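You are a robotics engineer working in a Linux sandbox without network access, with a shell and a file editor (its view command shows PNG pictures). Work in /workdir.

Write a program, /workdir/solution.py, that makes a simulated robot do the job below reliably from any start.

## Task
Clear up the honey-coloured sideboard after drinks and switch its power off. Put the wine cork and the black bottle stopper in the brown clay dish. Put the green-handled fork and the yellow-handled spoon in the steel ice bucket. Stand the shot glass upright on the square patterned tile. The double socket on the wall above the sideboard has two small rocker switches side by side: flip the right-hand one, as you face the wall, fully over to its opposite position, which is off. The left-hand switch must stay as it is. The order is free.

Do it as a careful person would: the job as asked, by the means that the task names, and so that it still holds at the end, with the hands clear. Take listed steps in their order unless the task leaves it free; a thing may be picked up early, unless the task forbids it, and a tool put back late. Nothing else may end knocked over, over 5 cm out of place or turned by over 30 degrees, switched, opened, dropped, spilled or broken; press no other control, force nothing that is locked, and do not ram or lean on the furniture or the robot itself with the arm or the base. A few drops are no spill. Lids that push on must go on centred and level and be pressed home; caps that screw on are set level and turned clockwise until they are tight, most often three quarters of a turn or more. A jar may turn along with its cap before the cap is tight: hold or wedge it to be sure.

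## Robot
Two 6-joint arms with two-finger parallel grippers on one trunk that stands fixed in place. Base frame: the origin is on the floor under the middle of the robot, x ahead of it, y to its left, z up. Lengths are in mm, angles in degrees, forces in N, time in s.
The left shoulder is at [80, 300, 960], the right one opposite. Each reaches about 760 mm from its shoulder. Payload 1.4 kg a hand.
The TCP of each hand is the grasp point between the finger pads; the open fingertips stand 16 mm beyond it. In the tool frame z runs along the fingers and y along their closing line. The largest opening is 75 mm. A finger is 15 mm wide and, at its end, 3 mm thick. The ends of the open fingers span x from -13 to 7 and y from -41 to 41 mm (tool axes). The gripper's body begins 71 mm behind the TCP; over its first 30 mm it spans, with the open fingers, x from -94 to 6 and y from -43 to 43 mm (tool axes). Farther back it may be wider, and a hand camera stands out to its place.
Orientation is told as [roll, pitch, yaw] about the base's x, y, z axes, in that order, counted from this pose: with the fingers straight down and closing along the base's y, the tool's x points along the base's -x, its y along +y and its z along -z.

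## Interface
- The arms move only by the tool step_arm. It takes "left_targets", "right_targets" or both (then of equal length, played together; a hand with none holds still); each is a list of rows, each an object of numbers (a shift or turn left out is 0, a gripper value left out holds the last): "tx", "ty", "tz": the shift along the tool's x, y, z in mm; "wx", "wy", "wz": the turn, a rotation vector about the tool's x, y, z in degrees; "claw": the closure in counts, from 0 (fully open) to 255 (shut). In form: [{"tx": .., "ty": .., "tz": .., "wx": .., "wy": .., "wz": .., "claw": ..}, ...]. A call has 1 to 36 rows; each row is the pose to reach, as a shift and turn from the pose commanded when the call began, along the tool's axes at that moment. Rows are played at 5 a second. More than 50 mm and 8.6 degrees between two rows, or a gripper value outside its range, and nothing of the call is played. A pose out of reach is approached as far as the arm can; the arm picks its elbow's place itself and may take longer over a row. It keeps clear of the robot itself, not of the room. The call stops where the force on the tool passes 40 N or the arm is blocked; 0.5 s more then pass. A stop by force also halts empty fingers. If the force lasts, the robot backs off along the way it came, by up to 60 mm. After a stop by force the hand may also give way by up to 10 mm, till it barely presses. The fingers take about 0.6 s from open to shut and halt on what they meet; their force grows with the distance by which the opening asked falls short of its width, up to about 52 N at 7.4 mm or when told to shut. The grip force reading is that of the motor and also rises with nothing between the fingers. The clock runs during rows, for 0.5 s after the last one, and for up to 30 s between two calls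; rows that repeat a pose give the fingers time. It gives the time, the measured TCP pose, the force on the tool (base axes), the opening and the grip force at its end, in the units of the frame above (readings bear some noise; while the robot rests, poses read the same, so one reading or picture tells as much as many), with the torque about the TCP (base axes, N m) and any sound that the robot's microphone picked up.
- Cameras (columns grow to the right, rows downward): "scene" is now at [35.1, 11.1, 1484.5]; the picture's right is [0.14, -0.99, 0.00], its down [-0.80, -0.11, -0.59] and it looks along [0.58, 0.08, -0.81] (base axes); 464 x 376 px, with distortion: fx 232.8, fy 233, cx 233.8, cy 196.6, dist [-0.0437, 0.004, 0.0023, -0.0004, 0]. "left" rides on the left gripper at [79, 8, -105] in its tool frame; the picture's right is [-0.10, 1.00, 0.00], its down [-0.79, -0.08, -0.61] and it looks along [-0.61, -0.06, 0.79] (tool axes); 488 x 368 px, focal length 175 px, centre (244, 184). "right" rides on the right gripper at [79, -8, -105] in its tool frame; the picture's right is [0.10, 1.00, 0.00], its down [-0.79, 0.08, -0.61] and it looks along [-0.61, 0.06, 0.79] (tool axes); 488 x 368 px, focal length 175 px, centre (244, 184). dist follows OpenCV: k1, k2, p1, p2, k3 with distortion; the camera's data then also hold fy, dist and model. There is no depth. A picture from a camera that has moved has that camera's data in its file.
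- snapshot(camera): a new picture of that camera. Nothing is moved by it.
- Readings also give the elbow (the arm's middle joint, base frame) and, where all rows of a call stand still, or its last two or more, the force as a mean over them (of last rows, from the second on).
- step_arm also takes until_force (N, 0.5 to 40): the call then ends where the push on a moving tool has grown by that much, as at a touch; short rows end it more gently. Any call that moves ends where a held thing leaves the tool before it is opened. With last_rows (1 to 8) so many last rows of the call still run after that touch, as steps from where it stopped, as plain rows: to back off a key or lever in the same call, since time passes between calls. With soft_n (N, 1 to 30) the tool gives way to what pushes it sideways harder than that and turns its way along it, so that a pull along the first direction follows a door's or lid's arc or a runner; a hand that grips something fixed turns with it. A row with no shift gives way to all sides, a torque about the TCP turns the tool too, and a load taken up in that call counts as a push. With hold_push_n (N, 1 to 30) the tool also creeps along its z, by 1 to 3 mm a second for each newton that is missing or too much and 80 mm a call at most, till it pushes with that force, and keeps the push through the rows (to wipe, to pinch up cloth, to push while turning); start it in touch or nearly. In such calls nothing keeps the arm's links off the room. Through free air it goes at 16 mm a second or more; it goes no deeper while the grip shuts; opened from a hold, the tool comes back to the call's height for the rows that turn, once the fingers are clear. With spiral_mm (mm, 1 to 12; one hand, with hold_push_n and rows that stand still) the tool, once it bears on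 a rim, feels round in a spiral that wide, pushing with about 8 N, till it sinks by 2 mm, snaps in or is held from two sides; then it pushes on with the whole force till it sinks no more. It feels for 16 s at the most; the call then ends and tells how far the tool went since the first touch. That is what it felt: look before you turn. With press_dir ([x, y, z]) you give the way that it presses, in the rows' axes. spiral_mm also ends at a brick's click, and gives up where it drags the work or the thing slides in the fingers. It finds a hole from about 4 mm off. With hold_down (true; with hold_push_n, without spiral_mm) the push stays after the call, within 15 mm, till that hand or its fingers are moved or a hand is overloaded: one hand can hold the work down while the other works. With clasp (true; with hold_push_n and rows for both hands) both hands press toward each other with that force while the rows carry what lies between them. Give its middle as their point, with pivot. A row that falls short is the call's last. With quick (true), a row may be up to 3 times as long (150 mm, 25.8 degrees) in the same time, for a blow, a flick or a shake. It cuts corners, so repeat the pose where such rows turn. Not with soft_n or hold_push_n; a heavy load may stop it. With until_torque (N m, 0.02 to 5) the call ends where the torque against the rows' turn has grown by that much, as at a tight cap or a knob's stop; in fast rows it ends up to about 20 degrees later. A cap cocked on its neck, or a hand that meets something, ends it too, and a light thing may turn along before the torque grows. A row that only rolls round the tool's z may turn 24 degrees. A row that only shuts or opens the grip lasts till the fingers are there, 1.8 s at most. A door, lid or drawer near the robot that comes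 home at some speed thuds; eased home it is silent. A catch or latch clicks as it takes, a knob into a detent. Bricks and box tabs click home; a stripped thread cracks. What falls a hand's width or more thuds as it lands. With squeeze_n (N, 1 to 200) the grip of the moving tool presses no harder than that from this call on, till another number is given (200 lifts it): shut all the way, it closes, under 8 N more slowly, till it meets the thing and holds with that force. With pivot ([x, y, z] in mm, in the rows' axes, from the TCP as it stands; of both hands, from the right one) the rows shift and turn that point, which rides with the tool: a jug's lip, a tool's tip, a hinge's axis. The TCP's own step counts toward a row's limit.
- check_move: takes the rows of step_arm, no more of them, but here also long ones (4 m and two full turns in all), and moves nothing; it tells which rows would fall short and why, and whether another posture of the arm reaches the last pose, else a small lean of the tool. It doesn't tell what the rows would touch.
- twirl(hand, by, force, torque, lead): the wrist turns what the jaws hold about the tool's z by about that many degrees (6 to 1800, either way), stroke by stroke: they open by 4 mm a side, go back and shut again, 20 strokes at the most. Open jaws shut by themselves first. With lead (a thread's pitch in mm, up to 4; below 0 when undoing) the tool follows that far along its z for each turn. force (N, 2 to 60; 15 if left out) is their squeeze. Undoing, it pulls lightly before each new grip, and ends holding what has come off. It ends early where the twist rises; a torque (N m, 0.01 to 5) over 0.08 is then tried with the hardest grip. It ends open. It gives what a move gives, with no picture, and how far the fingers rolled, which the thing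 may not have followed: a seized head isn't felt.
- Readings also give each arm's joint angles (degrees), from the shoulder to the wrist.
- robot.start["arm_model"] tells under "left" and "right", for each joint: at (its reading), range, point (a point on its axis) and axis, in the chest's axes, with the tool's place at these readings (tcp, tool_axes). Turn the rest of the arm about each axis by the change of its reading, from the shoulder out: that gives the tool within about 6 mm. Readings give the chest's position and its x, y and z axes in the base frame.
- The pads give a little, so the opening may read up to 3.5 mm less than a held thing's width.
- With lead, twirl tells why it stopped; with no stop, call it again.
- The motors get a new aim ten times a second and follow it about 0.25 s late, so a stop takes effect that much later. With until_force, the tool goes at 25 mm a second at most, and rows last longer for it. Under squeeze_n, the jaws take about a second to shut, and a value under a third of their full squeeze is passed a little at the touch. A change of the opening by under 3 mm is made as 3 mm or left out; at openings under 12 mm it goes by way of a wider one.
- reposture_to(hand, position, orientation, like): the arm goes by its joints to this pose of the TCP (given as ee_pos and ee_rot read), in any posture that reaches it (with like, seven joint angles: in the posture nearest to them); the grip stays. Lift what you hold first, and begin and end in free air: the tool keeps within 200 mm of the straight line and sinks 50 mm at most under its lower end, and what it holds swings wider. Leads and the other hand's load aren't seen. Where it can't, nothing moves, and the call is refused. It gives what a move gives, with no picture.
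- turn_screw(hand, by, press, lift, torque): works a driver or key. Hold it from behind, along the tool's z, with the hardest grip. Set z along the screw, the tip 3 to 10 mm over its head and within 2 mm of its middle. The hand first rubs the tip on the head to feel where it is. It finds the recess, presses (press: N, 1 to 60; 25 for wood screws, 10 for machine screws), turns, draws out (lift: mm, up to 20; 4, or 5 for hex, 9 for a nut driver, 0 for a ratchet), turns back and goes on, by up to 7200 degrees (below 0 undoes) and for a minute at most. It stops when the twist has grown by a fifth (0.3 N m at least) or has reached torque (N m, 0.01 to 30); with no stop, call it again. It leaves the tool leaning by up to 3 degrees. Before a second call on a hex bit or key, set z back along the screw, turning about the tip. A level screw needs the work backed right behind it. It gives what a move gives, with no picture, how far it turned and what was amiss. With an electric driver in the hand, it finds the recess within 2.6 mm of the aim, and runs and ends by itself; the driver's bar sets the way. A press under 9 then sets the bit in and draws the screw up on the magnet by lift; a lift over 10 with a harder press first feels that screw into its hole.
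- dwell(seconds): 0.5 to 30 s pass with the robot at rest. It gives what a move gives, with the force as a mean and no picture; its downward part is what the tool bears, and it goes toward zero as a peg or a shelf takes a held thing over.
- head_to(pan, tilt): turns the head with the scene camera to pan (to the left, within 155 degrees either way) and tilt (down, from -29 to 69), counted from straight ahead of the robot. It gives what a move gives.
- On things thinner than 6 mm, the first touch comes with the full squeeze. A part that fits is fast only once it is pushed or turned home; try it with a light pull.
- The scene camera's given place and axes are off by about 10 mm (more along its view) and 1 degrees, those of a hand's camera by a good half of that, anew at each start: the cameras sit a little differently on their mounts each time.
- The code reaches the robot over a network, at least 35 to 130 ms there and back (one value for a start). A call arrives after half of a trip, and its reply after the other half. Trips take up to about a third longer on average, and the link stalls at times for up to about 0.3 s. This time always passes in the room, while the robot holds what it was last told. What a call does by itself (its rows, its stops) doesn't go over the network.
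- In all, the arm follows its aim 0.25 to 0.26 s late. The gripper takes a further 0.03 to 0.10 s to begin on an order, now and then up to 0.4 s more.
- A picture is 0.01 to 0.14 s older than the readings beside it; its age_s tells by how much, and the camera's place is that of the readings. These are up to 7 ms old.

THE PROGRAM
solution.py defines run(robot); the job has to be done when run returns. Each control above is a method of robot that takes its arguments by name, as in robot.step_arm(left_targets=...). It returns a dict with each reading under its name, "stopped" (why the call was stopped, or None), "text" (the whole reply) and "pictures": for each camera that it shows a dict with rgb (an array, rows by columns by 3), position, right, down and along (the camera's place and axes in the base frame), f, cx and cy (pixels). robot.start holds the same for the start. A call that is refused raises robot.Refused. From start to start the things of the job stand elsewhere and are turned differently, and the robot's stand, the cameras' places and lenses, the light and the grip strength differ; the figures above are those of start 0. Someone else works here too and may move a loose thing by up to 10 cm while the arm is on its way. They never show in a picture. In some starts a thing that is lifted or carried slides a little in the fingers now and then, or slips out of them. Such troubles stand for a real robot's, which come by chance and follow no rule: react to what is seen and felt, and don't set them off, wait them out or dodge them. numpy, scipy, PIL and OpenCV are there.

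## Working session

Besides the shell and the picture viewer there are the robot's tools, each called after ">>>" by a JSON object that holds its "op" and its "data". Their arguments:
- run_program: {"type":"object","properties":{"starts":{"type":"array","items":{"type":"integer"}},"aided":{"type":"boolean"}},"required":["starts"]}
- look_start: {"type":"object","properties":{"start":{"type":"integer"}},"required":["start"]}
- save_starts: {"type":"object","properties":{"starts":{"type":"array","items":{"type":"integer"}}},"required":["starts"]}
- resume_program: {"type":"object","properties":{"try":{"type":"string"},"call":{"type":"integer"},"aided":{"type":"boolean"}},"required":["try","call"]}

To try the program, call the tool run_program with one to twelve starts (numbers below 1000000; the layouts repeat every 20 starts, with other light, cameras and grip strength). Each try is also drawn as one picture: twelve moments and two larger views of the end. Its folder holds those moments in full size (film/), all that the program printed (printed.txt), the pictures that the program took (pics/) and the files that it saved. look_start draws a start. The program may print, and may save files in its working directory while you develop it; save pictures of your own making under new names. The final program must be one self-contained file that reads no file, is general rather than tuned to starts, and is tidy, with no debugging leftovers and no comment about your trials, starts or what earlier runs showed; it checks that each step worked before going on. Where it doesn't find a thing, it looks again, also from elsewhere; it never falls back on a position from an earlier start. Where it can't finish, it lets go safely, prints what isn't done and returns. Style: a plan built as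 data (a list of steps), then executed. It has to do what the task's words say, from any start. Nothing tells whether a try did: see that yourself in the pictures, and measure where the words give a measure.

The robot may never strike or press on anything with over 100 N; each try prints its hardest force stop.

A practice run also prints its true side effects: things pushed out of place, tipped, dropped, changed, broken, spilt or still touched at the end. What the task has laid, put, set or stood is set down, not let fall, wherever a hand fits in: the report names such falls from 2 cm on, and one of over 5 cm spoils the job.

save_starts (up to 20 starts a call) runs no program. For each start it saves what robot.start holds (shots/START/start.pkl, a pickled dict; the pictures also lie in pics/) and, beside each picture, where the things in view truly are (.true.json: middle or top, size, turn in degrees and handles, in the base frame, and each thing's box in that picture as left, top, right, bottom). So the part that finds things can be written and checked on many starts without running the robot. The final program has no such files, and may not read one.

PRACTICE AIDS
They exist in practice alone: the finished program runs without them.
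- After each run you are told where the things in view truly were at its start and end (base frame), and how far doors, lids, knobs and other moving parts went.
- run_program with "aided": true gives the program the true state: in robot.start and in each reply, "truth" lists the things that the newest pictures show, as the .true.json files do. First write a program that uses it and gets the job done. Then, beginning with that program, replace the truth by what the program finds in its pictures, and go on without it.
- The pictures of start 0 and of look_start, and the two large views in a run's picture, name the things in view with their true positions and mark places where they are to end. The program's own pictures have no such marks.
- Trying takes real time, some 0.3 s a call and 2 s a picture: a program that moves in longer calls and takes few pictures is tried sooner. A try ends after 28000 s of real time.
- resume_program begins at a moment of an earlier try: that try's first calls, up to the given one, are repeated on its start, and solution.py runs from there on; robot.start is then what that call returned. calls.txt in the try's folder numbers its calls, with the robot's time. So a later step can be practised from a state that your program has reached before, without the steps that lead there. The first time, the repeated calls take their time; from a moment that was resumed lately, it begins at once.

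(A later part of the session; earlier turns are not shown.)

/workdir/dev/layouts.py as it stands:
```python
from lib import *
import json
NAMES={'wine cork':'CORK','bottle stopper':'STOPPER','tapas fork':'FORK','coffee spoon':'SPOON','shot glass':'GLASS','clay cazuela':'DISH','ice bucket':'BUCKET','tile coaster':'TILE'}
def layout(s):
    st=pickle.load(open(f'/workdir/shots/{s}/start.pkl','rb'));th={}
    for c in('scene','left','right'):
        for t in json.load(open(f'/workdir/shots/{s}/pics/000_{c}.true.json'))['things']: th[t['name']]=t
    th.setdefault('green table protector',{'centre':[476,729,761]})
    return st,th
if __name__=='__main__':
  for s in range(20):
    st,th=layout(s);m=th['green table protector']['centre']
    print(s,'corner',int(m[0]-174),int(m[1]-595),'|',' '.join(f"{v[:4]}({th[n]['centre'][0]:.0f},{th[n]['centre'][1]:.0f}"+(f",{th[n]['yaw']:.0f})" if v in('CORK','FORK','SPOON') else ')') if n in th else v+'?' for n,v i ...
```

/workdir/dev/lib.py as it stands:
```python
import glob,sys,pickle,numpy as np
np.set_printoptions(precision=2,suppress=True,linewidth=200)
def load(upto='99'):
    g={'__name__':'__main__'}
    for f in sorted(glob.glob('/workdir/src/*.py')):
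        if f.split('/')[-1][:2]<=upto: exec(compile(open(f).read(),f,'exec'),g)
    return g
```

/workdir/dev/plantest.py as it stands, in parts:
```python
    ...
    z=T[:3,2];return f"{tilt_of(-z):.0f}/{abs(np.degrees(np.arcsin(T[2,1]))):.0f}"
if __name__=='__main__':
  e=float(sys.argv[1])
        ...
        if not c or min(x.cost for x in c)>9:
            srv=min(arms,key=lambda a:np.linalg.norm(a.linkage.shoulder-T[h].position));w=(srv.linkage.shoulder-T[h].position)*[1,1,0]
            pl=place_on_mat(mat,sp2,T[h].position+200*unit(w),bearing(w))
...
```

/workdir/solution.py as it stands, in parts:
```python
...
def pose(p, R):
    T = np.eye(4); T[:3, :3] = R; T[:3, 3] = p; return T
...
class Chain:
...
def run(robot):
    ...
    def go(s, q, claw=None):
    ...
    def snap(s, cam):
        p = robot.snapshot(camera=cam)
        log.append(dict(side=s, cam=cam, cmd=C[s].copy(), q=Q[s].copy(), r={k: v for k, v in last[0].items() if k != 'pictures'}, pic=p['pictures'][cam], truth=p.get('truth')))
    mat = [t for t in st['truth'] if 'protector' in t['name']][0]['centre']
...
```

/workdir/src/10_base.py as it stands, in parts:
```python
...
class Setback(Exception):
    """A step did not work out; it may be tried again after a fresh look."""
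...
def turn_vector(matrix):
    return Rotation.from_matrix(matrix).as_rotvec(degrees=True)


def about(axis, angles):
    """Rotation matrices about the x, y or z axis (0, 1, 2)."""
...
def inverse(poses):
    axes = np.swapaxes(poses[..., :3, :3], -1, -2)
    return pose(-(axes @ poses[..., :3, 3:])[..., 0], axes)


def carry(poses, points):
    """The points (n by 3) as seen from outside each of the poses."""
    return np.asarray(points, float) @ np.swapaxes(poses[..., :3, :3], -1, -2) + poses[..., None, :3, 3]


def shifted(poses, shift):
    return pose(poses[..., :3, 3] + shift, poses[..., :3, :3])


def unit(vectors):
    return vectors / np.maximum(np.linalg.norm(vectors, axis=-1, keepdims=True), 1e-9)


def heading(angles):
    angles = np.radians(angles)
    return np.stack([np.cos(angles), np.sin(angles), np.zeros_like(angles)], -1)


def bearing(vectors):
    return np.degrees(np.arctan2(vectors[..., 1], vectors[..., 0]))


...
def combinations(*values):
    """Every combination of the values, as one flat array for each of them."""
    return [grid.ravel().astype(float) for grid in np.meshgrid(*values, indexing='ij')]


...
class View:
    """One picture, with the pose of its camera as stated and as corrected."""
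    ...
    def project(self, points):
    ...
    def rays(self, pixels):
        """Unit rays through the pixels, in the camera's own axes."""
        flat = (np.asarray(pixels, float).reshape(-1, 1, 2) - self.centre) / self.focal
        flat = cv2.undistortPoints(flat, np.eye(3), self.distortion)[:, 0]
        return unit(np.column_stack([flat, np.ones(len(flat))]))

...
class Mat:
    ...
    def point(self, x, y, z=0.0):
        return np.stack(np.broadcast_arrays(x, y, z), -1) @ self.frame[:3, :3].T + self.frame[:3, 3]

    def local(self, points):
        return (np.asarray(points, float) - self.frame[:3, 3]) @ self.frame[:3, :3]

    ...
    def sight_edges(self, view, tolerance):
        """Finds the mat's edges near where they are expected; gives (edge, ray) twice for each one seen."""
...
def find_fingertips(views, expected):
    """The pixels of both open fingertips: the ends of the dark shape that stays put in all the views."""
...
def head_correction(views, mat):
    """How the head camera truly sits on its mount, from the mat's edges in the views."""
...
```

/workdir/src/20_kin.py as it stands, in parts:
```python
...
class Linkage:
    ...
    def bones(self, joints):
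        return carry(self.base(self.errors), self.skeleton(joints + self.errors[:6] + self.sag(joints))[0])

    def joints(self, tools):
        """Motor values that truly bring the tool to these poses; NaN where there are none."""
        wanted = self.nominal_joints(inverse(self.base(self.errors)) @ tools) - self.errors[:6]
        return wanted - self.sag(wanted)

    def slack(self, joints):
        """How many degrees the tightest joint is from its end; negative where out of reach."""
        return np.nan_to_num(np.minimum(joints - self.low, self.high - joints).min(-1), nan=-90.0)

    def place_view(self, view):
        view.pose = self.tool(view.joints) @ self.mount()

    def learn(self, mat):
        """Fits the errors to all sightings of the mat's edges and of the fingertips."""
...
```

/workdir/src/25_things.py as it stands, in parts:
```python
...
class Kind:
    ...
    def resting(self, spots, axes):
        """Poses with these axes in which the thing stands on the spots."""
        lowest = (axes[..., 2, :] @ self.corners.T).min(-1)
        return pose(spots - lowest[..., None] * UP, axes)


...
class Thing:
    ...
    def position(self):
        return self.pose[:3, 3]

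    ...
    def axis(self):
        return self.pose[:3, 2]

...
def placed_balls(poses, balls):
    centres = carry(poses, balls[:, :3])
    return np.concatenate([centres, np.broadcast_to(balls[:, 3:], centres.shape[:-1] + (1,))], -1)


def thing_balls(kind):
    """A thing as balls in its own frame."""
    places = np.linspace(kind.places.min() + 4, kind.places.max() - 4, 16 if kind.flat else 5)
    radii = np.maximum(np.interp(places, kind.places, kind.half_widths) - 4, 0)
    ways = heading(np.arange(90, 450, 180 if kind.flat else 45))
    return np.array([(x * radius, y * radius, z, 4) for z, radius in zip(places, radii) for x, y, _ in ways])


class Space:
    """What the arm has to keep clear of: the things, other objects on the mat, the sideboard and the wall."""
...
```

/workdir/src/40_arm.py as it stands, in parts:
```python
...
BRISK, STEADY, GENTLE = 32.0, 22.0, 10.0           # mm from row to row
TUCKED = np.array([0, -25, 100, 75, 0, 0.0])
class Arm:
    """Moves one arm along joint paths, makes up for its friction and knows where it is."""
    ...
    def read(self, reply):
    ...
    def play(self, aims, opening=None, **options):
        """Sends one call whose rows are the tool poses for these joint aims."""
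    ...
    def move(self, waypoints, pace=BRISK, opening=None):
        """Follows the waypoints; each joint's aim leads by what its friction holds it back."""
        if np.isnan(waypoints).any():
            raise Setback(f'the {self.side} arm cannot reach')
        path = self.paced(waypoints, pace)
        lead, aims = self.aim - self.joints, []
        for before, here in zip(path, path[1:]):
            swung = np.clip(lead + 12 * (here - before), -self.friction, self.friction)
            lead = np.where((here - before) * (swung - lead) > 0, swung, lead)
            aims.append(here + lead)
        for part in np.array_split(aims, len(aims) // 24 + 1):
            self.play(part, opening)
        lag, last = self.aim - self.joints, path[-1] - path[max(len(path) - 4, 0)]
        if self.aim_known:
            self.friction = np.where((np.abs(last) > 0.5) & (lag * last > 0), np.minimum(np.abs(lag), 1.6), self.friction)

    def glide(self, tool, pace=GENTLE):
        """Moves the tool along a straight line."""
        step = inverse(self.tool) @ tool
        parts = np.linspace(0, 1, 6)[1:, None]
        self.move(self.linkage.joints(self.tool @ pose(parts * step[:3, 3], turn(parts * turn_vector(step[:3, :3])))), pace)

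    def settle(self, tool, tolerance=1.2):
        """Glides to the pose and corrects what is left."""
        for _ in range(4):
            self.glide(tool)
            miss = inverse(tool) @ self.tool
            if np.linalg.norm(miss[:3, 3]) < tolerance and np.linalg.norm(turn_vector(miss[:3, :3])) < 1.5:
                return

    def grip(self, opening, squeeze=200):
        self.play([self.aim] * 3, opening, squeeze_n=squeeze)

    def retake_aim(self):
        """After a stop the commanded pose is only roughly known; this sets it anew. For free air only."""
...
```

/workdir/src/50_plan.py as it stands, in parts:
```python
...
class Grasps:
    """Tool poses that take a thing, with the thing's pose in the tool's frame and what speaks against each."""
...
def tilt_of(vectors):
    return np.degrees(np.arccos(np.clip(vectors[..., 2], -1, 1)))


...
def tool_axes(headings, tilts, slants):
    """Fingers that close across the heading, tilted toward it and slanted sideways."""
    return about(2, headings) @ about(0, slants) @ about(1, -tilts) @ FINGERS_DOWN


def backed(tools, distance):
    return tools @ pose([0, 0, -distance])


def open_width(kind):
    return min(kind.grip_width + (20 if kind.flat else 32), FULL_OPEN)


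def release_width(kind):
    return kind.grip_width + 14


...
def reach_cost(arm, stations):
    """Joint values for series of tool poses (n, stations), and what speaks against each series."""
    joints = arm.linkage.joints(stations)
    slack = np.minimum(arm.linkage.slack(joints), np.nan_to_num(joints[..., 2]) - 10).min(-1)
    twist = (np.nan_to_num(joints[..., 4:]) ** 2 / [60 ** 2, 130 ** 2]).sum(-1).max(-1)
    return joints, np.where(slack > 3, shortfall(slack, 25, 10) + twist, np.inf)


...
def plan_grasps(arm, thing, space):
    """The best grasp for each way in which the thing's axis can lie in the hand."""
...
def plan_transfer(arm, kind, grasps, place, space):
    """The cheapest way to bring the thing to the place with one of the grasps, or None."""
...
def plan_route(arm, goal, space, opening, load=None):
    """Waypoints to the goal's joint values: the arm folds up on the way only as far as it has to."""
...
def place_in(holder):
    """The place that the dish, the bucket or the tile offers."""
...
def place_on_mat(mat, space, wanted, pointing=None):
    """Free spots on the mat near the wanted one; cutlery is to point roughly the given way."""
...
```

```bash
cd /workdir && cat > src/60_job.py <<'E'


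# ---------------------------------------------------------------- looking, taking and setting down

# Hand poses from which an arm is calibrated: swing, reach, height, tilt, wrist yaw and roll.
LOOKOUTS = [(10, 340, 200, 5, 0, 0), (-10, 400, 190, 20, 0, 90), (10, 420, 220, 35, -20, 55), (0, 450, 200, 45, 0, 0),
            (-10, 420, 220, 35, 20, -55), (10, 400, 190, 20, 0, -90), (-12, 350, 180, 0, 18, -30),
            (12, 440, 190, 25, -18, 30)]
SQUEEZE = 25.0


def is_near(tool, other, distance, angle):
    step = inverse(tool) @ other
    return np.linalg.norm(step[:3, 3]) < distance and np.linalg.norm(turn_vector(step[:3, :3])) < angle


class Job:
    """The robot with all that it knows of the sideboard."""

    def __init__(self, robot):
        self.robot = robot
        self.arms = [Arm(robot, side) for side in ('left', 'right')]
        self.mat, self.socket, self.head_correction = None, None, np.eye(4)
        self.things, self.clutter = {}, np.zeros((0, 3))
        self.in_bucket, self.switched = set(), False
        self.working, self.load = None, None           # the arm that is out, and the thing in its tool's frame

    # ---- looking

    def picture(self, camera):
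        return View(self.robot.snapshot(camera=camera)['pictures'][camera])

    def head_view(self):
        view = self.picture('scene')
        view.pose = view.stated @ self.head_correction
        if self.working:
            hide_arm(view, self.working, self.load)
        return view

    def turn_head(self, point):
        way = point - self.robot.start['pictures']['scene']['position']
        self.robot.head_to(pan=float(bearing(way)), tilt=float(tilt_of(unit(way)) - 90))

    def hand_view(self, arm):
        """A picture from the arm's camera; the mat's edges in it improve the arm's calibration."""
        view, linkage = self.picture(arm.side), arm.linkage
        view.joints = arm.joints
        linkage.place_view(view)
        if linkage.sightings:
            linkage.sightings += [(view.joints, *sighting) for sighting in self.mat.sight_edges(view, 1.5)]
            linkage.learn(self.mat)
            linkage.place_view(view)
        hide_hand(view, arm, self.load)
        return view

    def survey(self):
        """With the hands out of the way, finds everything anew."""
        self.park()
        sight = Sight(self.head_view(), self.mat)
        self.things = sight.find_all()
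        self.clutter = sight.find_clutter(self.things)

    def look(self, arm, needed):
        """Measures the things in the hand camera's view anew; tells whether the needed one is among them."""
        seen = Sight(self.hand_view(arm), self.mat).follow_all(self.things)
        self.things.update(seen)
        return needed in seen

    def get_ready(self):
        for arm in self.arms:
            arm.move([TUCKED, arm.parked], opening=FULL_OPEN)
        views = []
        for pan in (0, 20, -20, 40, -40):
            self.robot.head_to(pan=pan, tilt=50)
            views.append(self.picture('scene'))
            self.mat = find_mat(views[-1])
            if self.mat:
                break
        else:
            raise Setback('the sideboard is not in sight')
        self.turn_head(self.mat.point(MAT_DEPTH, 250))
        self.head_correction = head_correction([*views, self.picture('scene')], self.mat)
        self.socket = find_socket(self.head_view(), self.mat)
        self.survey()

    def calibrate(self, arm):
        linkage, views = arm.linkage, []
        middle = bearing(self.mat.point(120, 170) - linkage.shoulder)
        for swing, reach, height, tilt, yaw, roll in LOOKOUTS:
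            spot = linkage.shoulder * [1, 1, 0] + reach * heading(middle + swing) + (TOP + height) * UP
            tool = pose(spot, tool_axes(middle + swing, tilt, yaw) @ about(2, roll))
            if linkage.slack(linkage.joints(tool)) > 2:
                self.travel(arm, tool, FULL_OPEN)
                views.append(self.hand_view(arm))
        tips = find_fingertips(views, views[0].project(carry(linkage.tool(views[0].joints), linkage.SIGHTED_TIPS)))
        linkage.tips = None if tips is None else views[0].rays(tips)
        for tolerance in (9, 2):
            linkage.sightings = []
            for view in views:
                linkage.place_view(view)
                linkage.sightings += [(view.joints, *sighting) for sighting in self.mat.sight_edges(view, tolerance)]
            linkage.learn(self.mat)
        if len(linkage.sightings) < 16:
            linkage.sightings = []
            raise Setback(f'the {arm.side} hand camera does not find the edges of the mat')

    # ---- moving

    def space(self, without=None):
        wall = MAT_DEPTH + 60 if self.socket is None else self.mat.local(self.socket)[0]
        return Space(self.mat, wall, [thing for thing in self.things.values() if thing.kind is not without], self.clutter)

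    def travel(self, arm, tool, opening=None):
        if self.working is not arm:
            self.park()
        self.working = arm
        load = self.load and placed_balls(self.load.pose, thing_balls(self.load.kind))
        route = plan_route(arm, arm.linkage.joints(tool), self.space(), max(opening or 0, arm.opening), load)
        arm.move(route, STEADY if self.load else BRISK, opening)

    def park(self):
        arm = self.working
        if arm:
            arm.move(plan_route(arm, arm.parked, self.space(), arm.opening))
            self.working = None
            arm.retake_aim()

    def withdraw(self):
        """Draws the hand straight back and up, as far as it can reach."""
        arm = self.working
        for away in (lambda tool: backed(tool, 30), lambda tool: shifted(tool, 35 * UP)):
            if arm.linkage.slack(arm.linkage.joints(away(arm.tool))) > 0:
                arm.glide(away(arm.tool), STEADY)

    # ---- taking and setting down

    def thing(self, kind):
        if kind not in self.things:
            raise Setback(f'the {kind.name} is not in sight')
        return self.things[kind]

    def best_transfer(self, kind, place, arms):
        thing, transfers = self.thing(kind), []
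        for arm in arms:
            transfers.append(plan_transfer(arm, kind, plan_grasps(arm, thing, self.space()), place, self.space(kind)))
        return min(filter(None, transfers), key=lambda transfer: transfer.cost, default=None)

    def take(self, arm, kind, place):
        """Takes the thing with a grasp that suits the place it is meant for."""
        for attempt in range(4):
            transfer = self.best_transfer(kind, place(), [arm])
            if not transfer:
                raise Setback(f'no way to take the {kind.name}')
            if attempt and is_near(arm.tool, backed(transfer.grasp, HOVER), 20, 12):
                break
            self.travel(arm, backed(transfer.grasp, HOVER), open_width(kind))
            if not self.look(arm, kind):
                raise Setback(f'the {kind.name} is not where it was')
        else:
            raise Setback(f'the {kind.name} does not stay put')
        arm.settle(backed(transfer.grasp, HOVER), 4)
        for distance in (30, 0):
            before = self.things[kind]
            arm.settle(backed(before.pose @ inverse(transfer.in_hand), distance))
            if distance and (not self.look(arm, kind) or self.things[kind].distance(before) > 8):
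                raise Setback(f'the {kind.name} has moved')
        arm.grip(0, SQUEEZE)
        if not -6 < arm.opening - kind.grip_width < 6:
            raise Setback(f'the fingers missed the {kind.name}')
        in_hand = inverse(arm.tool) @ self.things.pop(kind).pose
        self.load = Thing(kind, shifted(transfer.in_hand, (in_hand - transfer.in_hand)[:3, 3] * [1, 0, 1]))
        arm.glide(shifted(arm.tool, 35 * UP))
        self.check_hold()

    def check_hold(self):
        if self.working.opening < self.load.kind.grip_width / 2:
            raise Setback(f'the {self.load.kind.name} slipped out')

    def find_holder(self, kind):
        """Makes sure, with a full hand, where the dish, bucket or tile is; tells whether it has stayed put."""
        if kind is None:
            return True
        before = self.thing(kind)
        if not self.look(self.working, kind):
            found = Sight(self.head_view(), self.mat).find(kind, self.things)
            if not found:
                raise Setback(f'the {kind.name} is not where it was')
            self.things[kind] = found
        return np.linalg.norm(self.things[kind].position - before.position) < 8

    def set_down(self, place, holder=None):
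        """Carries the load to the place, lowers it there and lets go."""
        arm, kind = self.working, self.load.kind
        held = Grasps(arm.tool[None], self.load.pose[None], np.zeros(1))
        for attempt in range(5):
            transfer = plan_transfer(arm, kind, held, place(), self.space())
            if not transfer:
                raise Setback(f'no way to set the {kind.name} down')
            if attempt and is_near(arm.tool, transfer.over, 20, 12):
                arm.settle(transfer.over, 3)
                arm.settle(shifted(transfer.down, (transfer.over - transfer.down)[:3, 3] * 0.45), 3)
                if self.find_holder(holder):
                    break
                arm.glide(transfer.over)
            else:
                self.travel(arm, transfer.over)
                self.find_holder(holder)
            self.check_hold()
        else:
            raise Setback(f'the place for the {kind.name} does not stay put')
        arm.settle(transfer.down)
        self.check_hold()
        arm.grip(release_width(kind))
        self.load = None
        if holder is not BUCKET:
            self.things[kind] = Thing(kind, arm.tool @ transfer.in_hand)
        arm.glide(backed(arm.tool, 55))

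    def recover(self):
        """After a setback: sets down what is still held and draws the hand back."""
        arm = self.working
        if arm and self.load and arm.opening > self.load.kind.grip_width / 2:
            self.set_down(lambda: place_on_mat(self.mat, self.space(), arm.tool[:3, 3]))
        elif arm:
            self.load = None
            if arm.opening < 50:
                arm.grip(max(arm.opening + 14, 30))
            self.withdraw()
E
cat > src/70_steps.py <<'E'


# ---------------------------------------------------------------- the plan

@dataclass(frozen=True)
class Put:
    """Step: bring a thing into the dish or the bucket, or onto the tile."""
    kind: Kind
    holder: Kind

    EASY = 9.0           # a transfer that costs more is first made easier by laying the thing elsewhere

    def __str__(self):
        return f'put the {self.kind.name} {"on" if self.holder is TILE else "in"} the {self.holder.name}'

    def is_done(self, job):
        thing, holder = job.things.get(self.kind), job.things.get(self.holder)
        if self.holder is BUCKET:
            return self.kind in job.in_bucket and not thing
        if not thing or not holder:
            return False
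        off = np.linalg.norm((thing.position - holder.position)[:2])
        return off < 22 and thing.axis[2] > 0.95 if self.holder is TILE else off < 52

    def carry_out(self, job):
        def goal():
            return place_in(job.thing(self.holder))

        def stopover():
            holder = job.thing(self.holder).position
            homeward = min(((arm.linkage.shoulder - holder) * [1, 1, 0] for arm in job.arms), key=np.linalg.norm)
            return place_on_mat(job.mat, job.space(self.kind), holder + 210 * unit(homeward), bearing(homeward))

        job.in_bucket.discard(self.kind)
        direct = job.best_transfer(self.kind, goal(), job.arms)
        if (not direct or direct.cost > self.EASY) and (not direct or self.kind not in job.relaid):
            detour = job.best_transfer(self.kind, stopover(), job.arms)
            if detour and (not direct or detour.cost < direct.cost):
                job.relaid.add(self.kind)
                job.take(detour.arm, self.kind, stopover)
                job.set_down(stopover)
                return
        if not direct:
            raise Setback(f'no way to take the {self.kind.name}')
        job.take(direct.arm, self.kind, goal)
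        job.set_down(goal, self.holder)
        if self.holder is BUCKET:
            job.in_bucket.add(self.kind)


PLAN = [Put(FORK, BUCKET), Put(SPOON, BUCKET), Put(STOPPER, DISH), Put(CORK, DISH), Put(GLASS, TILE), SwitchOff()]


def attempt(job, action):
    try:
        action()
    except Setback as setback:
        print(f'Setback: {setback}')
        for _ in range(3):
            try:
                job.recover()
                break
            except Setback as further:
                print(f'Setback: {further}')
    job.survey()


def run(robot):
    job = Job(robot)
    job.get_ready()
    for arm in job.arms:
        job.calibrate(arm)
    job.survey()
    for _ in range(3):
        for step in PLAN:
            for _ in range(3):
                if not step.is_done(job):
                    attempt(job, lambda: step.carry_out(job))
    for step in PLAN:
        if not step.is_done(job):
            print(f'Not done: {step}')
E
sed -i 's/self.in_bucket, self.switched = set(), False/self.in_bucket, self.relaid, self.switched = set(), set(), False/' src/60_job.py
cat > dev/stub_see.py <<'E'

# ======== DEV ONLY: perception from truth
TRUTH={};SHOWN=set()
TN={CORK:'wine cork',STOPPER:'bottle stopper',FORK:'tapas fork',SPOON:'coffee spoon',GLASS:'shot glass',DISH:'clay cazuela',BUCKET:'ice bucket',TILE:'tile coaster'}
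def true_thing(k,old=None):
    t=TRUTH[TN[k]];yaw=t['yaw'];tilt=k.tilts[0]
    if t['tilt']>30 and k in (FORK,SPOON) and t['foot_top_z'][1]>850: return None
    if t['tilt']>45 and k in (STOPPER,GLASS): tilt=k.tilts[1]
    if old is not None and k in(STOPPER,GLASS,DISH,BUCKET) and tilt==0: yaw=bearing(old.pose[:3,0])
    return Thing(k,k.resting(np.r_[t['centre'][:2],t['foot_top_z'][0]],about(2,yaw)@about(1,tilt)))
class Sight:
    def __init__(s,view,mat): s.view=view
    def find_all(s): return {k:t for k in KINDS if TN[k] in TRUTH for t in [true_thing(k)] if t and not (k in (FORK,SPOON) and np.linalg.norm(t.position[:2]-TRUTH['ice bucket']['centre'][:2])<50)}
    def follow_all(s,things): return {k:t for k,o in things.items() if TN[k] in SHOWN for t in [true_thing(k,o)] if t}
    def find(s,k,things): return true_thing(k)
    def find_clutter(s,things):
        P=[np.zeros((0,3))]
        for n,t in TRUTH.items():
            if any(w in n for w in('cup','lantern','candle')):
                P+=[np.r_[t['centre'][:2],z]+heading(np.arange(0,360,10))*t['size'][0]/2 for z in np.arange(TOP,TOP+300,20)]
        return np.concatenate(P)
def hide_arm(*a): pass
def hide_hand(*a): pass
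def find_mat(view):
    m=TRUTH['green table protector']['centre'];return Mat([m[0]-174,m[1]-595],0)
def find_socket(view,mat): return np.array(TRUTH['fourth socket switch']['centre'],float)+[0,15,0]
class SwitchOff:
    def __str__(s): return 'switch'
    def is_done(s,job): return job.switched
    def carry_out(s,job):
        job.switched=True
        t=TRUTH['fourth socket switch'];target=np.array(t['centre'],float)+[-3,0,7];best=None
        for arm in job.arms:
            h,ti,sl=combinations(np.arange(-40,41,8),[66,72,78,102,108,114],[0])
            ax=tool_axes(h,ti,sl);tip=np.c_[np.where(ti>90,6,-4),0*h,16+0*h]
            tools=pose(target-(ax@tip[...,None])[...,0],ax)
            j,c=reach_cost(arm,np.stack([shifted(tools,[d,0,0]) for d in(-70,0,4)],1));c=c+(h/20)**2+((ti-90)/25)**2
            if np.isfinite(c.min()) and (best is None or c.min()<best[0]): best=(c.min(),arm,tools[c.argmin()],h[c.argmin()],ti[c.argmin()])
        if best is None: print('SWITCH unreachable');return
        c,arm,tool,h,ti=best;print('SWITCH',arm.side,c,h,ti,arm.linkage.joints(tool).round())
        def views():
            for d in(35,70,120):
                arm.settle(shifted(tool,[-d,0,0]));job.hand_view(arm)
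        job.travel(arm,shifted(tool,[-70,0,0]),0);views();arm.settle(shifted(tool,[-8,0,0]));job.hand_view(arm)
        f0=arm.force
        j0=arm.linkage.joints(shifted(tool,[-8,0,0]));j1=arm.linkage.joints(shifted(tool,[-4,0,0]));dj=(j1-j0)/4
        aim0=arm.aim+np.sign(dj)*arm.friction-(arm.aim-arm.joints)*1.0
        for d in (4,8,11,14,18,22,27,33,40,50):
            aim=aim0+dj*d
            if aim[2]<2: break
            arm.play([aim]*3);job.hand_view(arm)
            print('press',d,(arm.tool-tool)[:3,3].round(1),arm.force.round(1),TRUTH['fourth socket switch']['now'],TRUTH['third socket switch']['now'],[l for l in arm.reply['text'].split('\n') if 'sound' in l or 'click' in l])
            if TRUTH['fourth socket switch']['now']<-6.5: break
        views()
E
cat > dev/hooks.py <<'E'

# ======== DEV ONLY: logging
import pickle,time as _time,traceback
np.set_printoptions(precision=1,suppress=True,linewidth=200)
LOG=[];_S={'t':0,'job':None,'truth':None}
if 'TRUTH' not in globals(): TRUTH={};SHOWN=set()
def _note(r):
    _S['t']=r.get('t',_S['t'])
    if r.get('pictures') and r.get('truth'):
        SHOWN.clear()
        for t in r['truth']: TRUTH[t['name']]=t;SHOWN.add(t['name'])
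class _Robot:
    def __init__(s,r): s.r=r;s.start=r.start;s.Refused=r.Refused;_note(r.start)
    def __getattr__(s,n):
        def call(**k):
            r=getattr(s.r,n)(**k);_note(r)
            if r.get('stopped'): print('  STOP',r['stopped'])
            for key in r:
                if 'sound' in key or 'hear' in key: print('  SOUND',key,r[key])
            if n=='snapshot': _S['pic']=r['pictures'][k['camera']]
            return r
        return call
def _wrap(cls,name,after):
    f=getattr(cls,name)
    def g(self,*a,**k):
        r=f(self,*a,**k);after(self,r,*a,**k);return r
    setattr(cls,name,g)
def _logview(job,view,arm=None):
    LOG.append(dict(t=_S['t'],side=arm.side if arm else 'scene',pic=_S['pic'],pose=view.pose.copy(),truth=dict(TRUTH),shown=set(SHOWN),mat=job.mat.frame,
      tool=job.working.tool if job.working else None,bones=job.working.linkage.bones(job.working.joints) if job.working else None,opening=job.working.opening if job.working else None,
      load=(job.load.kind.name,job.load.pose) if job.load else None,things={k.name:t.pose for k,t in job.things.items()},socket=job.socket,calibrated=bool(arm and arm.linkage.sightings),phase=_S.get('phase')))
_wrap(Job,'hand_view',_logview);_wrap(Job,'head_view',_logview)
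_wrap(Job,'calibrate',lambda j,r,a:print(f"{_S['t']:.0f} cal",a.side,len(a.linkage.sightings),'tips',a.linkage.tips is not None,a.linkage.errors[[3,4,5,6,7,8,12,13,14]],'res',np.percentile(a.linkage.learn(j.mat),[50,90,100])))
def _settled(a,r,tool,tol=1.2):
    m=inverse(tool)@a.tool
    if np.linalg.norm(m[:3,3])>tol+.5: print('  settle miss',(a.tool-tool)[:3,3],turn_vector(m[:3,:3]))
_wrap(Arm,'settle',_settled)
_wrap(Arm,'grip',lambda a,r,o,s=0:print(f"  {_S['t']:.0f} grip {o:.0f} ->",a.opening,a.reply[a.side+'_finger_force'],'at',a.tool[:3,3],'tilt',tilt_of(-a.tool[:3,2]).round()))
def _pre(cls,name,say):
    f=getattr(cls,name)
    def g(self,*a,**k):
        _S['phase']=say(self,*a,**k);print(f"{_S['t']:.0f}",_S['phase']);return f(self,*a,**k)
    setattr(cls,name,g)
_pre(Job,'take',lambda j,arm,k,p:f'take {k.name} {arm.side} {j.things[k].position}')
_pre(Job,'set_down',lambda j,p,h=None:f'set_down {j.load.kind.name} {h.name if h else "mat"}')
_pre(SwitchOff,'carry_out',lambda s,j:'switch')
_run=run
def run(robot):
    try: _run(_Robot(robot))
    except Exception: traceback.print_exc();print(traceback.format_exc()[-900:])
    finally:
        print('end t',_S['t'],'cpu',round(_time.process_time()));pickle.dump(LOG,open('log.pkl','wb'))
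E
cat > build.sh <<'E'
#!/bin/bash
# build.sh final | dev | stub
cd /workdir
case $1 in
 final) cat src/*.py > solution.py;;
 dev) cat src/*.py dev/hooks.py > solution.py;;
 stub) cat src/10* src/20* src/25* src/40* src/50* src/60* dev/stub_see.py src/70* dev/hooks.py > solution.py;;
esac
python3 -m py_compile solution.py && wc -l solution.py
E
chmod +x build.sh
python3 - <<'E'
p='/workdir/src/40_arm.py';s=open(p).read()
s=s.replace("""        for part in np.array_split(aims, len(aims) // 24 + 1):""","""        for part in np.array_split([*aims, aims[-1]], len(aims) // 24 + 1):""")
open(p,'w').write(s)
E
./build.sh stub
```

```text
1287 solution.py
```

>>> {"op": "run_program", "data": {"starts": [0], "aided": true}}

```text
start 0: the program ran to its end; ended at 510 s after 282 calls; force stops 0; side effects: none; picture: runs/004_start0/film.png
truly, at the start (base frame, mm): wine cork middle [500.0, -142.0, 774.0], turned 0.0 degrees; clay cazuela middle [640.0, -102.0, 780.0], turned 0.0 degrees; bottle stopper middle [480.0, -20.0, 783.0], turned 131.0 degrees; tapas fork middle [423.0, 53.0, 767.0], turned 88.0 degrees; ice bucket middle [638.0, 91.0, 822.0], turned 9.0 degrees; coffee spoon middle [480.0, 128.0, 767.0], turned 90.0 degrees; shot glass middle [491.0, 235.0, 791.0], turned -105.0 degrees; tile coaster middle [626.0, 269.0, 767.0], turned -10.0 degrees; fourth socket switch middle [779.0, -115.0, 1067.0], turned to 7.0 degrees (shut -7.0, open 7.0); third socket switch middle [779.0, -85.0, 1067.0], turned to -7.0 degrees (shut -7.0, open 7.0); green table protector middle [526.0, 433.0, 761.0], turned 0.0 degrees; bar drawer middle [508.0, 480.0, 623.0], slid to 0.0 (shut 0.0, open 291.0); red painted cup middle [645.0, 558.0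, 813.0], turned 0.0 degrees; picnic drawer middle [508.0, 70.0, 623.0], slid to 0.0 (shut 0.0, open 291.0); ceramic globe lantern middle [575.0, 663.0, 868.0], turned 0.0 degrees
truly, at the end (base frame, mm): wine cork middle [625.0, -118.0, 780.0], turned 30.0 degrees; clay cazuela middle [641.0, -102.0, 780.0], turned 0.0 degrees; bottle stopper middle [660.0, -81.0, 789.0], turned 106.0 degrees; tapas fork middle [650.0, 83.0, 828.0], turned 165.0 degrees; ice bucket middle [638.0, 91.0, 822.0], turned 9.0 degrees; coffee spoon middle [638.0, 90.0, 824.0], turned 164.0 degrees; shot glass middle [623.0, 268.0, 799.0], turned -91.0 degrees; tile coaster middle [626.0, 269.0, 767.0], turned -10.0 degrees; fourth socket switch middle [779.0, -115.0, 1067.0], turned to -7.0 degrees (shut -7.0, open 7.0); third socket switch middle [779.0, -85.0, 1067.0], turned to -7.0 degrees (shut -7.0, open 7.0); citronella candle middle [428.0, 703.0, 816.0], turned 0.0 degrees
truly, parts that move: fourth socket switch turns from -7 (shut) to 7 (open) degrees: 7 at the start, -7 to 7 on the way, -7 at the end; third socket switch turns from -7 (shut) to 7 (open) degrees: -7 at the start, -7 to -7 on the way, -7 at the end; bar drawer slides from 0 (shut) to 291 (open) mm: 0 at the start, 0 to 0 on the way, 0 at the end; picnic drawer slides from 0 (shut) to 291 (open) mm: 0 at the start, 0 to 0 on the way, 0 at the end; picnic cupboard bolt slides from 0 (shut) to 24 (open) mm: 0 at the start, 0 to 0 on the way, 0 at the end
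6 1. ]
84 take fork left [423.   53.  767.5]
  settle miss [-1.3  1.2  0.7] [0.2 0.3 0.1]
  107 grip 0 -> 13.3 22.8 at [419.8   1.  779.6] tilt 0.0
108 set_down fork ice bucket
  130 grip 28 -> 28.2 0.0 at [646.8  89.3 884.7] tilt 68.0
139 take spoon left [480.  128.  767.5]
  settle miss [ 2.4 -2.8  4.6] [-0.4 -0.5  0.4]
  162 grip 0 -> 13.3 21.9 at [480.8  77.5 779.2] tilt 0.0
164 set_down spoon ice bucket
  186 grip 28 -> 28.2 0.1 at [646.4  87.6 878.4] tilt 68.0
196 take bottle stopper right [480. -20. 783.]
  settle miss [ 0.6  0.5 -1.6] [ 0.1 -0.2 -0. ]
  221 grip 0 -> 11.9 23.9 at [476.9 -23.8 795.3] tilt 37.0
Setback: the fingers missed the bottle stopper
  222 grip 30 -> 29.9 0.0 at [476.8 -23.5 795.3] tilt 37.0
232 take bottle stopper right [483. -22. 783.]
  255 grip 0 -> 11.9 20.5 at [483.6 -23.2 798.6] tilt 38.0
Setback: the fingers missed the bottle stopper
  257 grip 30 -> 29.6 0.0 at [483.6 -23.2 798.7] tilt 38.0
266 take bottle stopper right [484. -24. 783.]
  settle miss [ 3.2 -0.7  1. ] [ 0.2 -0.5  0.3]
  settle miss [-1.5 -0.1 -0.7] [-0.2  0.2 -0.1]
  296 grip 0 -> 11.9 25.0 at [481.1 -25.9 797. ] tilt 38.0
Setback: the fingers missed the bottle stopper
  297 grip 30 -> 29.9 0.1 at [480.8 -25.5 797. ] tilt 38.0
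306 take wine cork right [ 500. -142.  774.]
  settle miss [-1.3  1.  -1.3] [-0.   0.1 -0.3]
  328 grip 0 -> 20.1 25.2 at [ 495.7 -141.5  780.6] tilt 22.0
329 set_down wine cork clay dish
  347 grip 36 -> 36.0 0.1 at [ 621.  -120.7  785.2] tilt 31.0
355 take shot glass left [491.  235.  790.5]
  settle miss [ 1.   1.5 -0.7] [-0.6 -0.4 -0.1]
  374 grip 0 -> 40.5 24.9 at [491.6 237.3 796.1] tilt 23.0
376 set_down shot glass tile
  settle miss [-2.   0.1 -0.5] [-0.   0.2  0.1]
  391 grip 54 -> 54.4 0.1 at [624.1 269.2 803.8] tilt 22.0
398 switch
SWITCH right 0.39017953520929666 0.0 102.0 [ 20.  57.  40. -19. -21.  -2.]
  settle miss [-0.2 -1.6 -2.7] [ 0.1  0.6 -0.2]
  settle miss [0.1 1.2 1.4] [-0.  -0.4  0.3]
press 4 [-4.2  1.   3.7] [-11.1  -3.3  -0.1] 7.0 -7.0 []
press 8 [ 0.8 -0.4 -3.9] [-10.6  -3.2  -1. ] 7.0 -7.0 []
press 11 [ 2.4 -0.2 -2. ] [-14.7  -4.1  -0.8] 6.2 -7.0 []
  SOUND heard click
press 14 [ 4.7  0.1 -0.5] [-18.2  -5.   -0.8] -7.0 -7.0 ['heard: click']
457 take bottle stopper right [484. -24. 783.]
  settle miss [-1.2 -2.5 -0.6] [0.  0.5 0.2]
  482 grip 0 -> 12.2 23.5 at [482.3 -27.9 796.5] tilt 38.0
484 set_down bottle stopper clay dish
  500 grip 32 -> 32.0 0.0 at [652.3 -85.2 802.7] tilt 45.0
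end t 509.7 cpu 57
```

View /workdir/runs/004_start0/film.png

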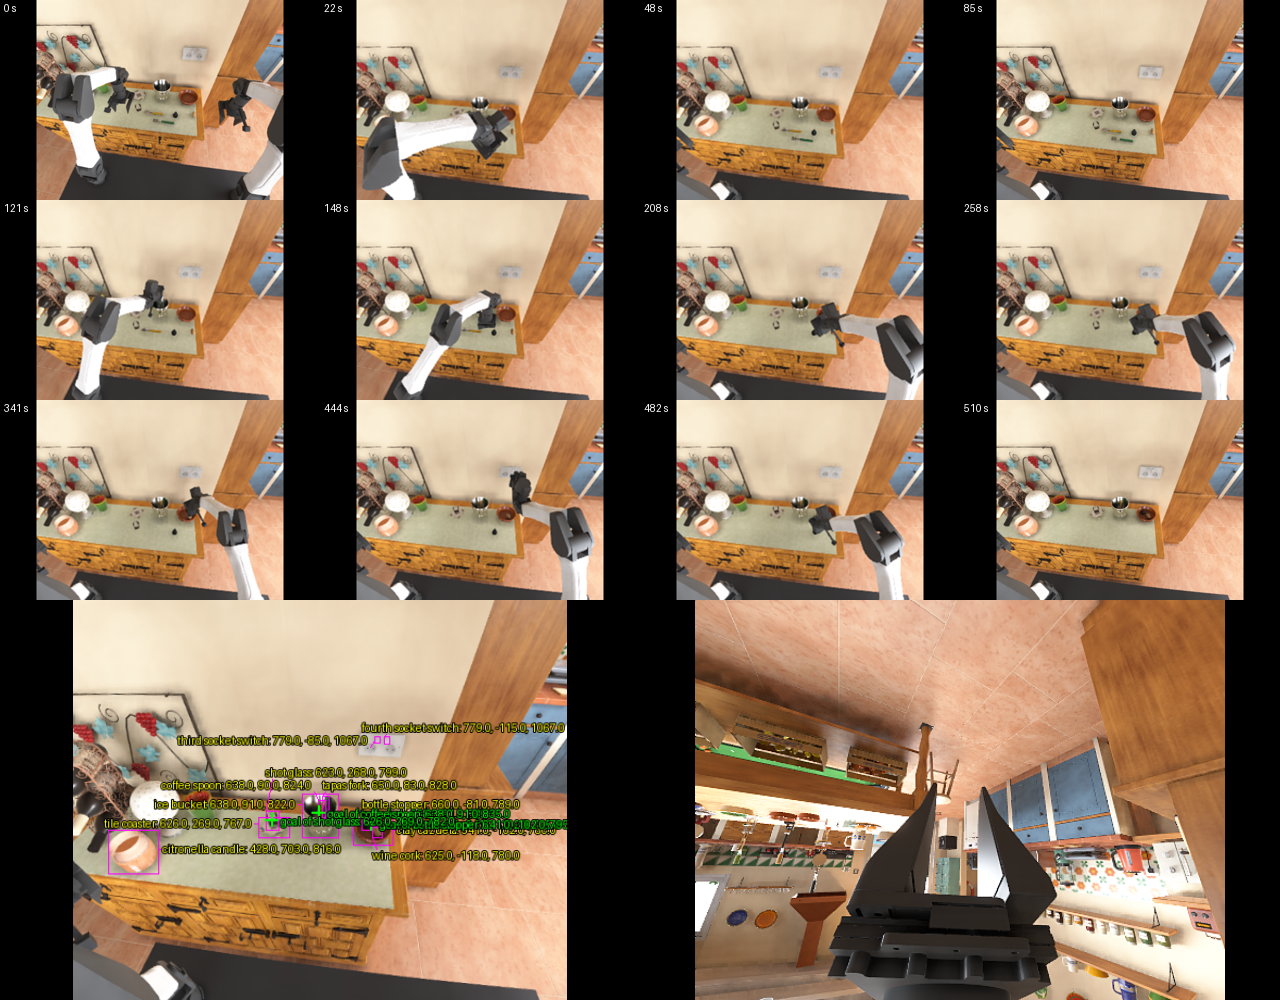

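```bash
cd /workdir && head -5 runs/004_start0/printed.txt; python3 - <<'E'
import pickle,numpy as np,cv2
L=pickle.load(open('runs/004_start0/log.pkl','rb'))
for i,e in enumerate(L): print(i,e['side'][0],int(e['t']),(e['phase'] or '')[:14],end=' | ')
S=[e for e in L if e['phase']=='switch' and e['side']!='scene']
E
```

```text
42 cal left 40 tips True [ 2.4  2.1 -0.1 12.6 -1.2  1.4 -0.4  1.8  4.2] res [0.4 1.7 2.9]
77 cal right 34 tips True [-1.8  2.4 -1.7 -5.8 -1.6  0.6  3.5 -5.2  3.4] res [0.2 0.6 1. ]
84 take fork left [423.   53.  767.5]
  settle miss [-1.3  1.2  0.7] [0.2 0.3 0.1]
  107 grip 0 -> 13.3 22.8 at [419.8   1.  779.6] tilt 0.0
0 s 11  | 1 s 11  | 2 l 16  | 3 l 21  | 4 l 25  | 5 l 27  | 6 l 30  | 7 l 34  | 8 l 38  | 9 l 41  | 10 r 52  | 11 r 57  | 12 r 60  | 13 r 63  | 14 r 66  | 15 r 69  | 16 r 73  | 17 r 76  | 18 s 84  | 19 l 93 take fork left | 20 l 98 take fork left | 21 l 114 set_down fork  | 22 l 123 set_down fork  | 23 s 139 set_down fork  | 24 l 148 take spoon lef | 25 l 156 take spoon lef | 26 l 169 set_down spoon | 27 l 180 set_down spoon | 28 s 195 set_down spoon | 29 r 205 take bottle st | 30 r 213 take bottle st | 31 s 231 take bottle st | 32 r 241 take bottle st | 33 r 247 take bottle st | 34 s 266 take bottle st | 35 r 275 take bottle st | 36 r 287 take bottle st | 37 s 306 take bottle st | 38 r 314 take wine cork | 39 r 319 take wine cork | 40 r 333 set_down wine  | 41 r 342 set_down wine  | 42 s 355 set_down wine  | 43 l 361 take shot glas | 44 l 365 take shot glas | 45 l 380 set_down shot  | 46 l 384 set_down shot  | 47 s 398 set_down shot  | 48 r 411 switch | 49 r 417 switch | 50 r 423 switch | 51 r 430 switch | 52 r 431 switch | 53 r 432 switch | 54 r 434 switch | 55 r 435 switch | 56 r 441 switch | 57 r 446 switch | 58 r 448 switch |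 59 s 456 switch | 60 r 465 take bottle st | 61 r 473 take bottle st | 62 r 488 set_down bottl | 63 r 496 set_down bottl | 64 s 509 set_down bottl | 
```

```bash
cd /workdir && cat > dev/mont.py <<'E'
import pickle,numpy as np,cv2,sys
def montage(ims,cols,path):
    h=max(i.shape[0] for i in ims);w=max(i.shape[1] for i in ims)
    out=np.zeros((h*((len(ims)+cols-1)//cols),w*cols,3),np.uint8)
    for k,i in enumerate(ims): out[k//cols*h:k//cols*h+i.shape[0],k%cols*w:k%cols*w+i.shape[1]]=np.clip(i,0,255)
    cv2.imwrite(path,out[...,::-1])
def label(im,t): 
    im=np.ascontiguousarray(np.clip(im,0,255).astype(np.uint8));cv2.putText(im,t,(2,12),0,.45,(0,0,0),3);cv2.putText(im,t,(2,12),0,.45,(255,255,0),1);return im
if __name__=='__main__':
    L=pickle.load(open(f'/workdir/runs/{sys.argv[1]}/log.pkl','rb'))
    montage([label(L[int(i)]['pic']['rgb'][:300],f"{i} {L[int(i)]['phase']}") for i in sys.argv[2:]],3,'/workdir/view/m.png')
E
python3 dev/mont.py 004_start0 19 20 21 22 27 29 30 38 40 43 44 45 46 62 63
```

```text
(no output)
```

View /workdir/view/m.png

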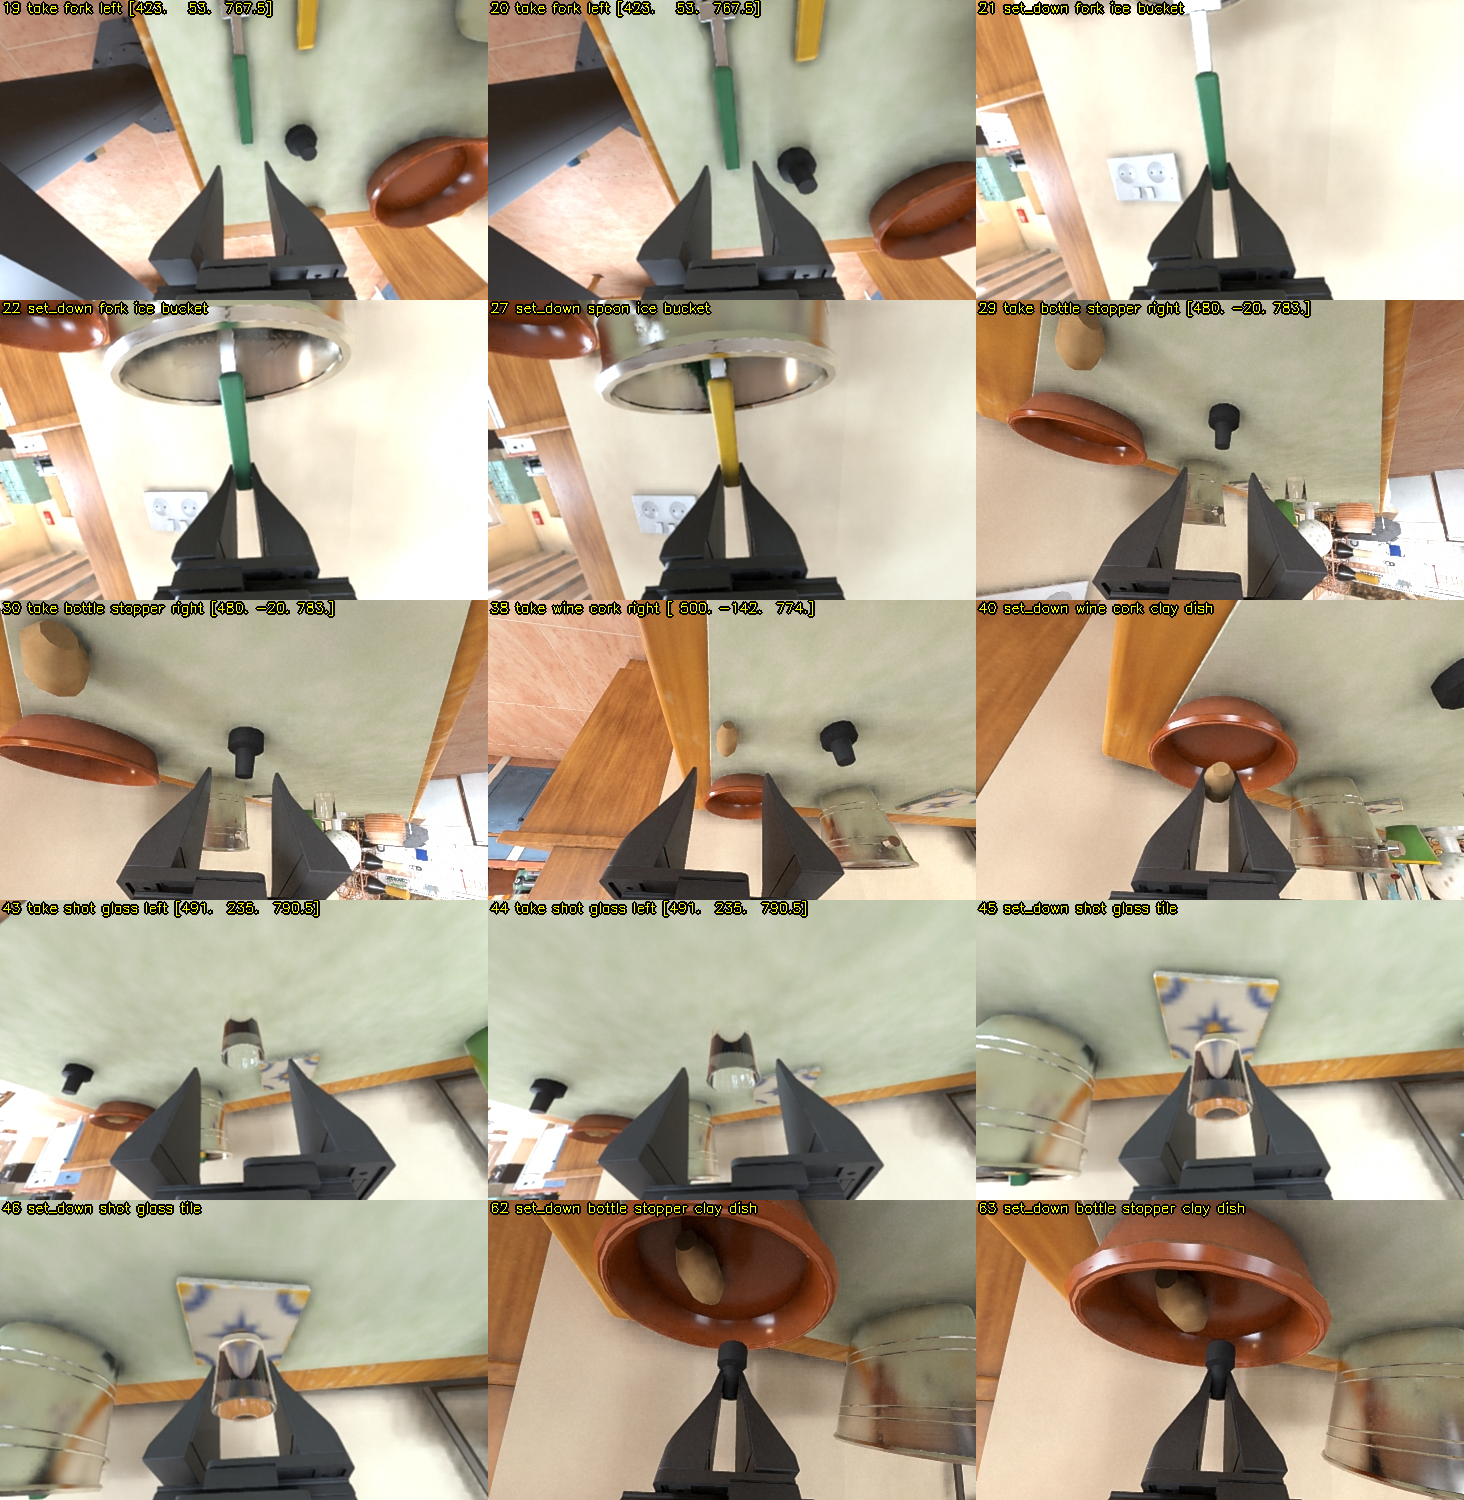

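```bash
cd /workdir/dev && python3 - <<'E'
from mont import *
L=pickle.load(open('../runs/004_start0/log.pkl','rb'))
def crop(i,u,v,r,z): return label(cv2.resize(cv2.getRectSubPix(L[i]['pic']['rgb'],(2*r,2*r),(u,v)),None,fx=z,fy=z,interpolation=cv2.INTER_CUBIC),str(i))
ims=[crop(i,235,150,90,2) for i in (48,49,50,51,56,57,58)]+[crop(30,245,155,30,6),crop(62,245,165,30,6),crop(44,245,160,45,4)]
from lib import *
G=load('20');V=G['View']
for i in (18,64):
    v=V(L[i]['pic']);v.pose=L[i]['pose'];p=v.project(np.array([779,-100,1050.]));ims.append(crop(i,p[0],p[1],30,6))
montage(ims,4,'../view/m.png')
print(L[62]['pic']['f'],L[44]['pic']['f'])
E
```

```text
174.7 174.7
```

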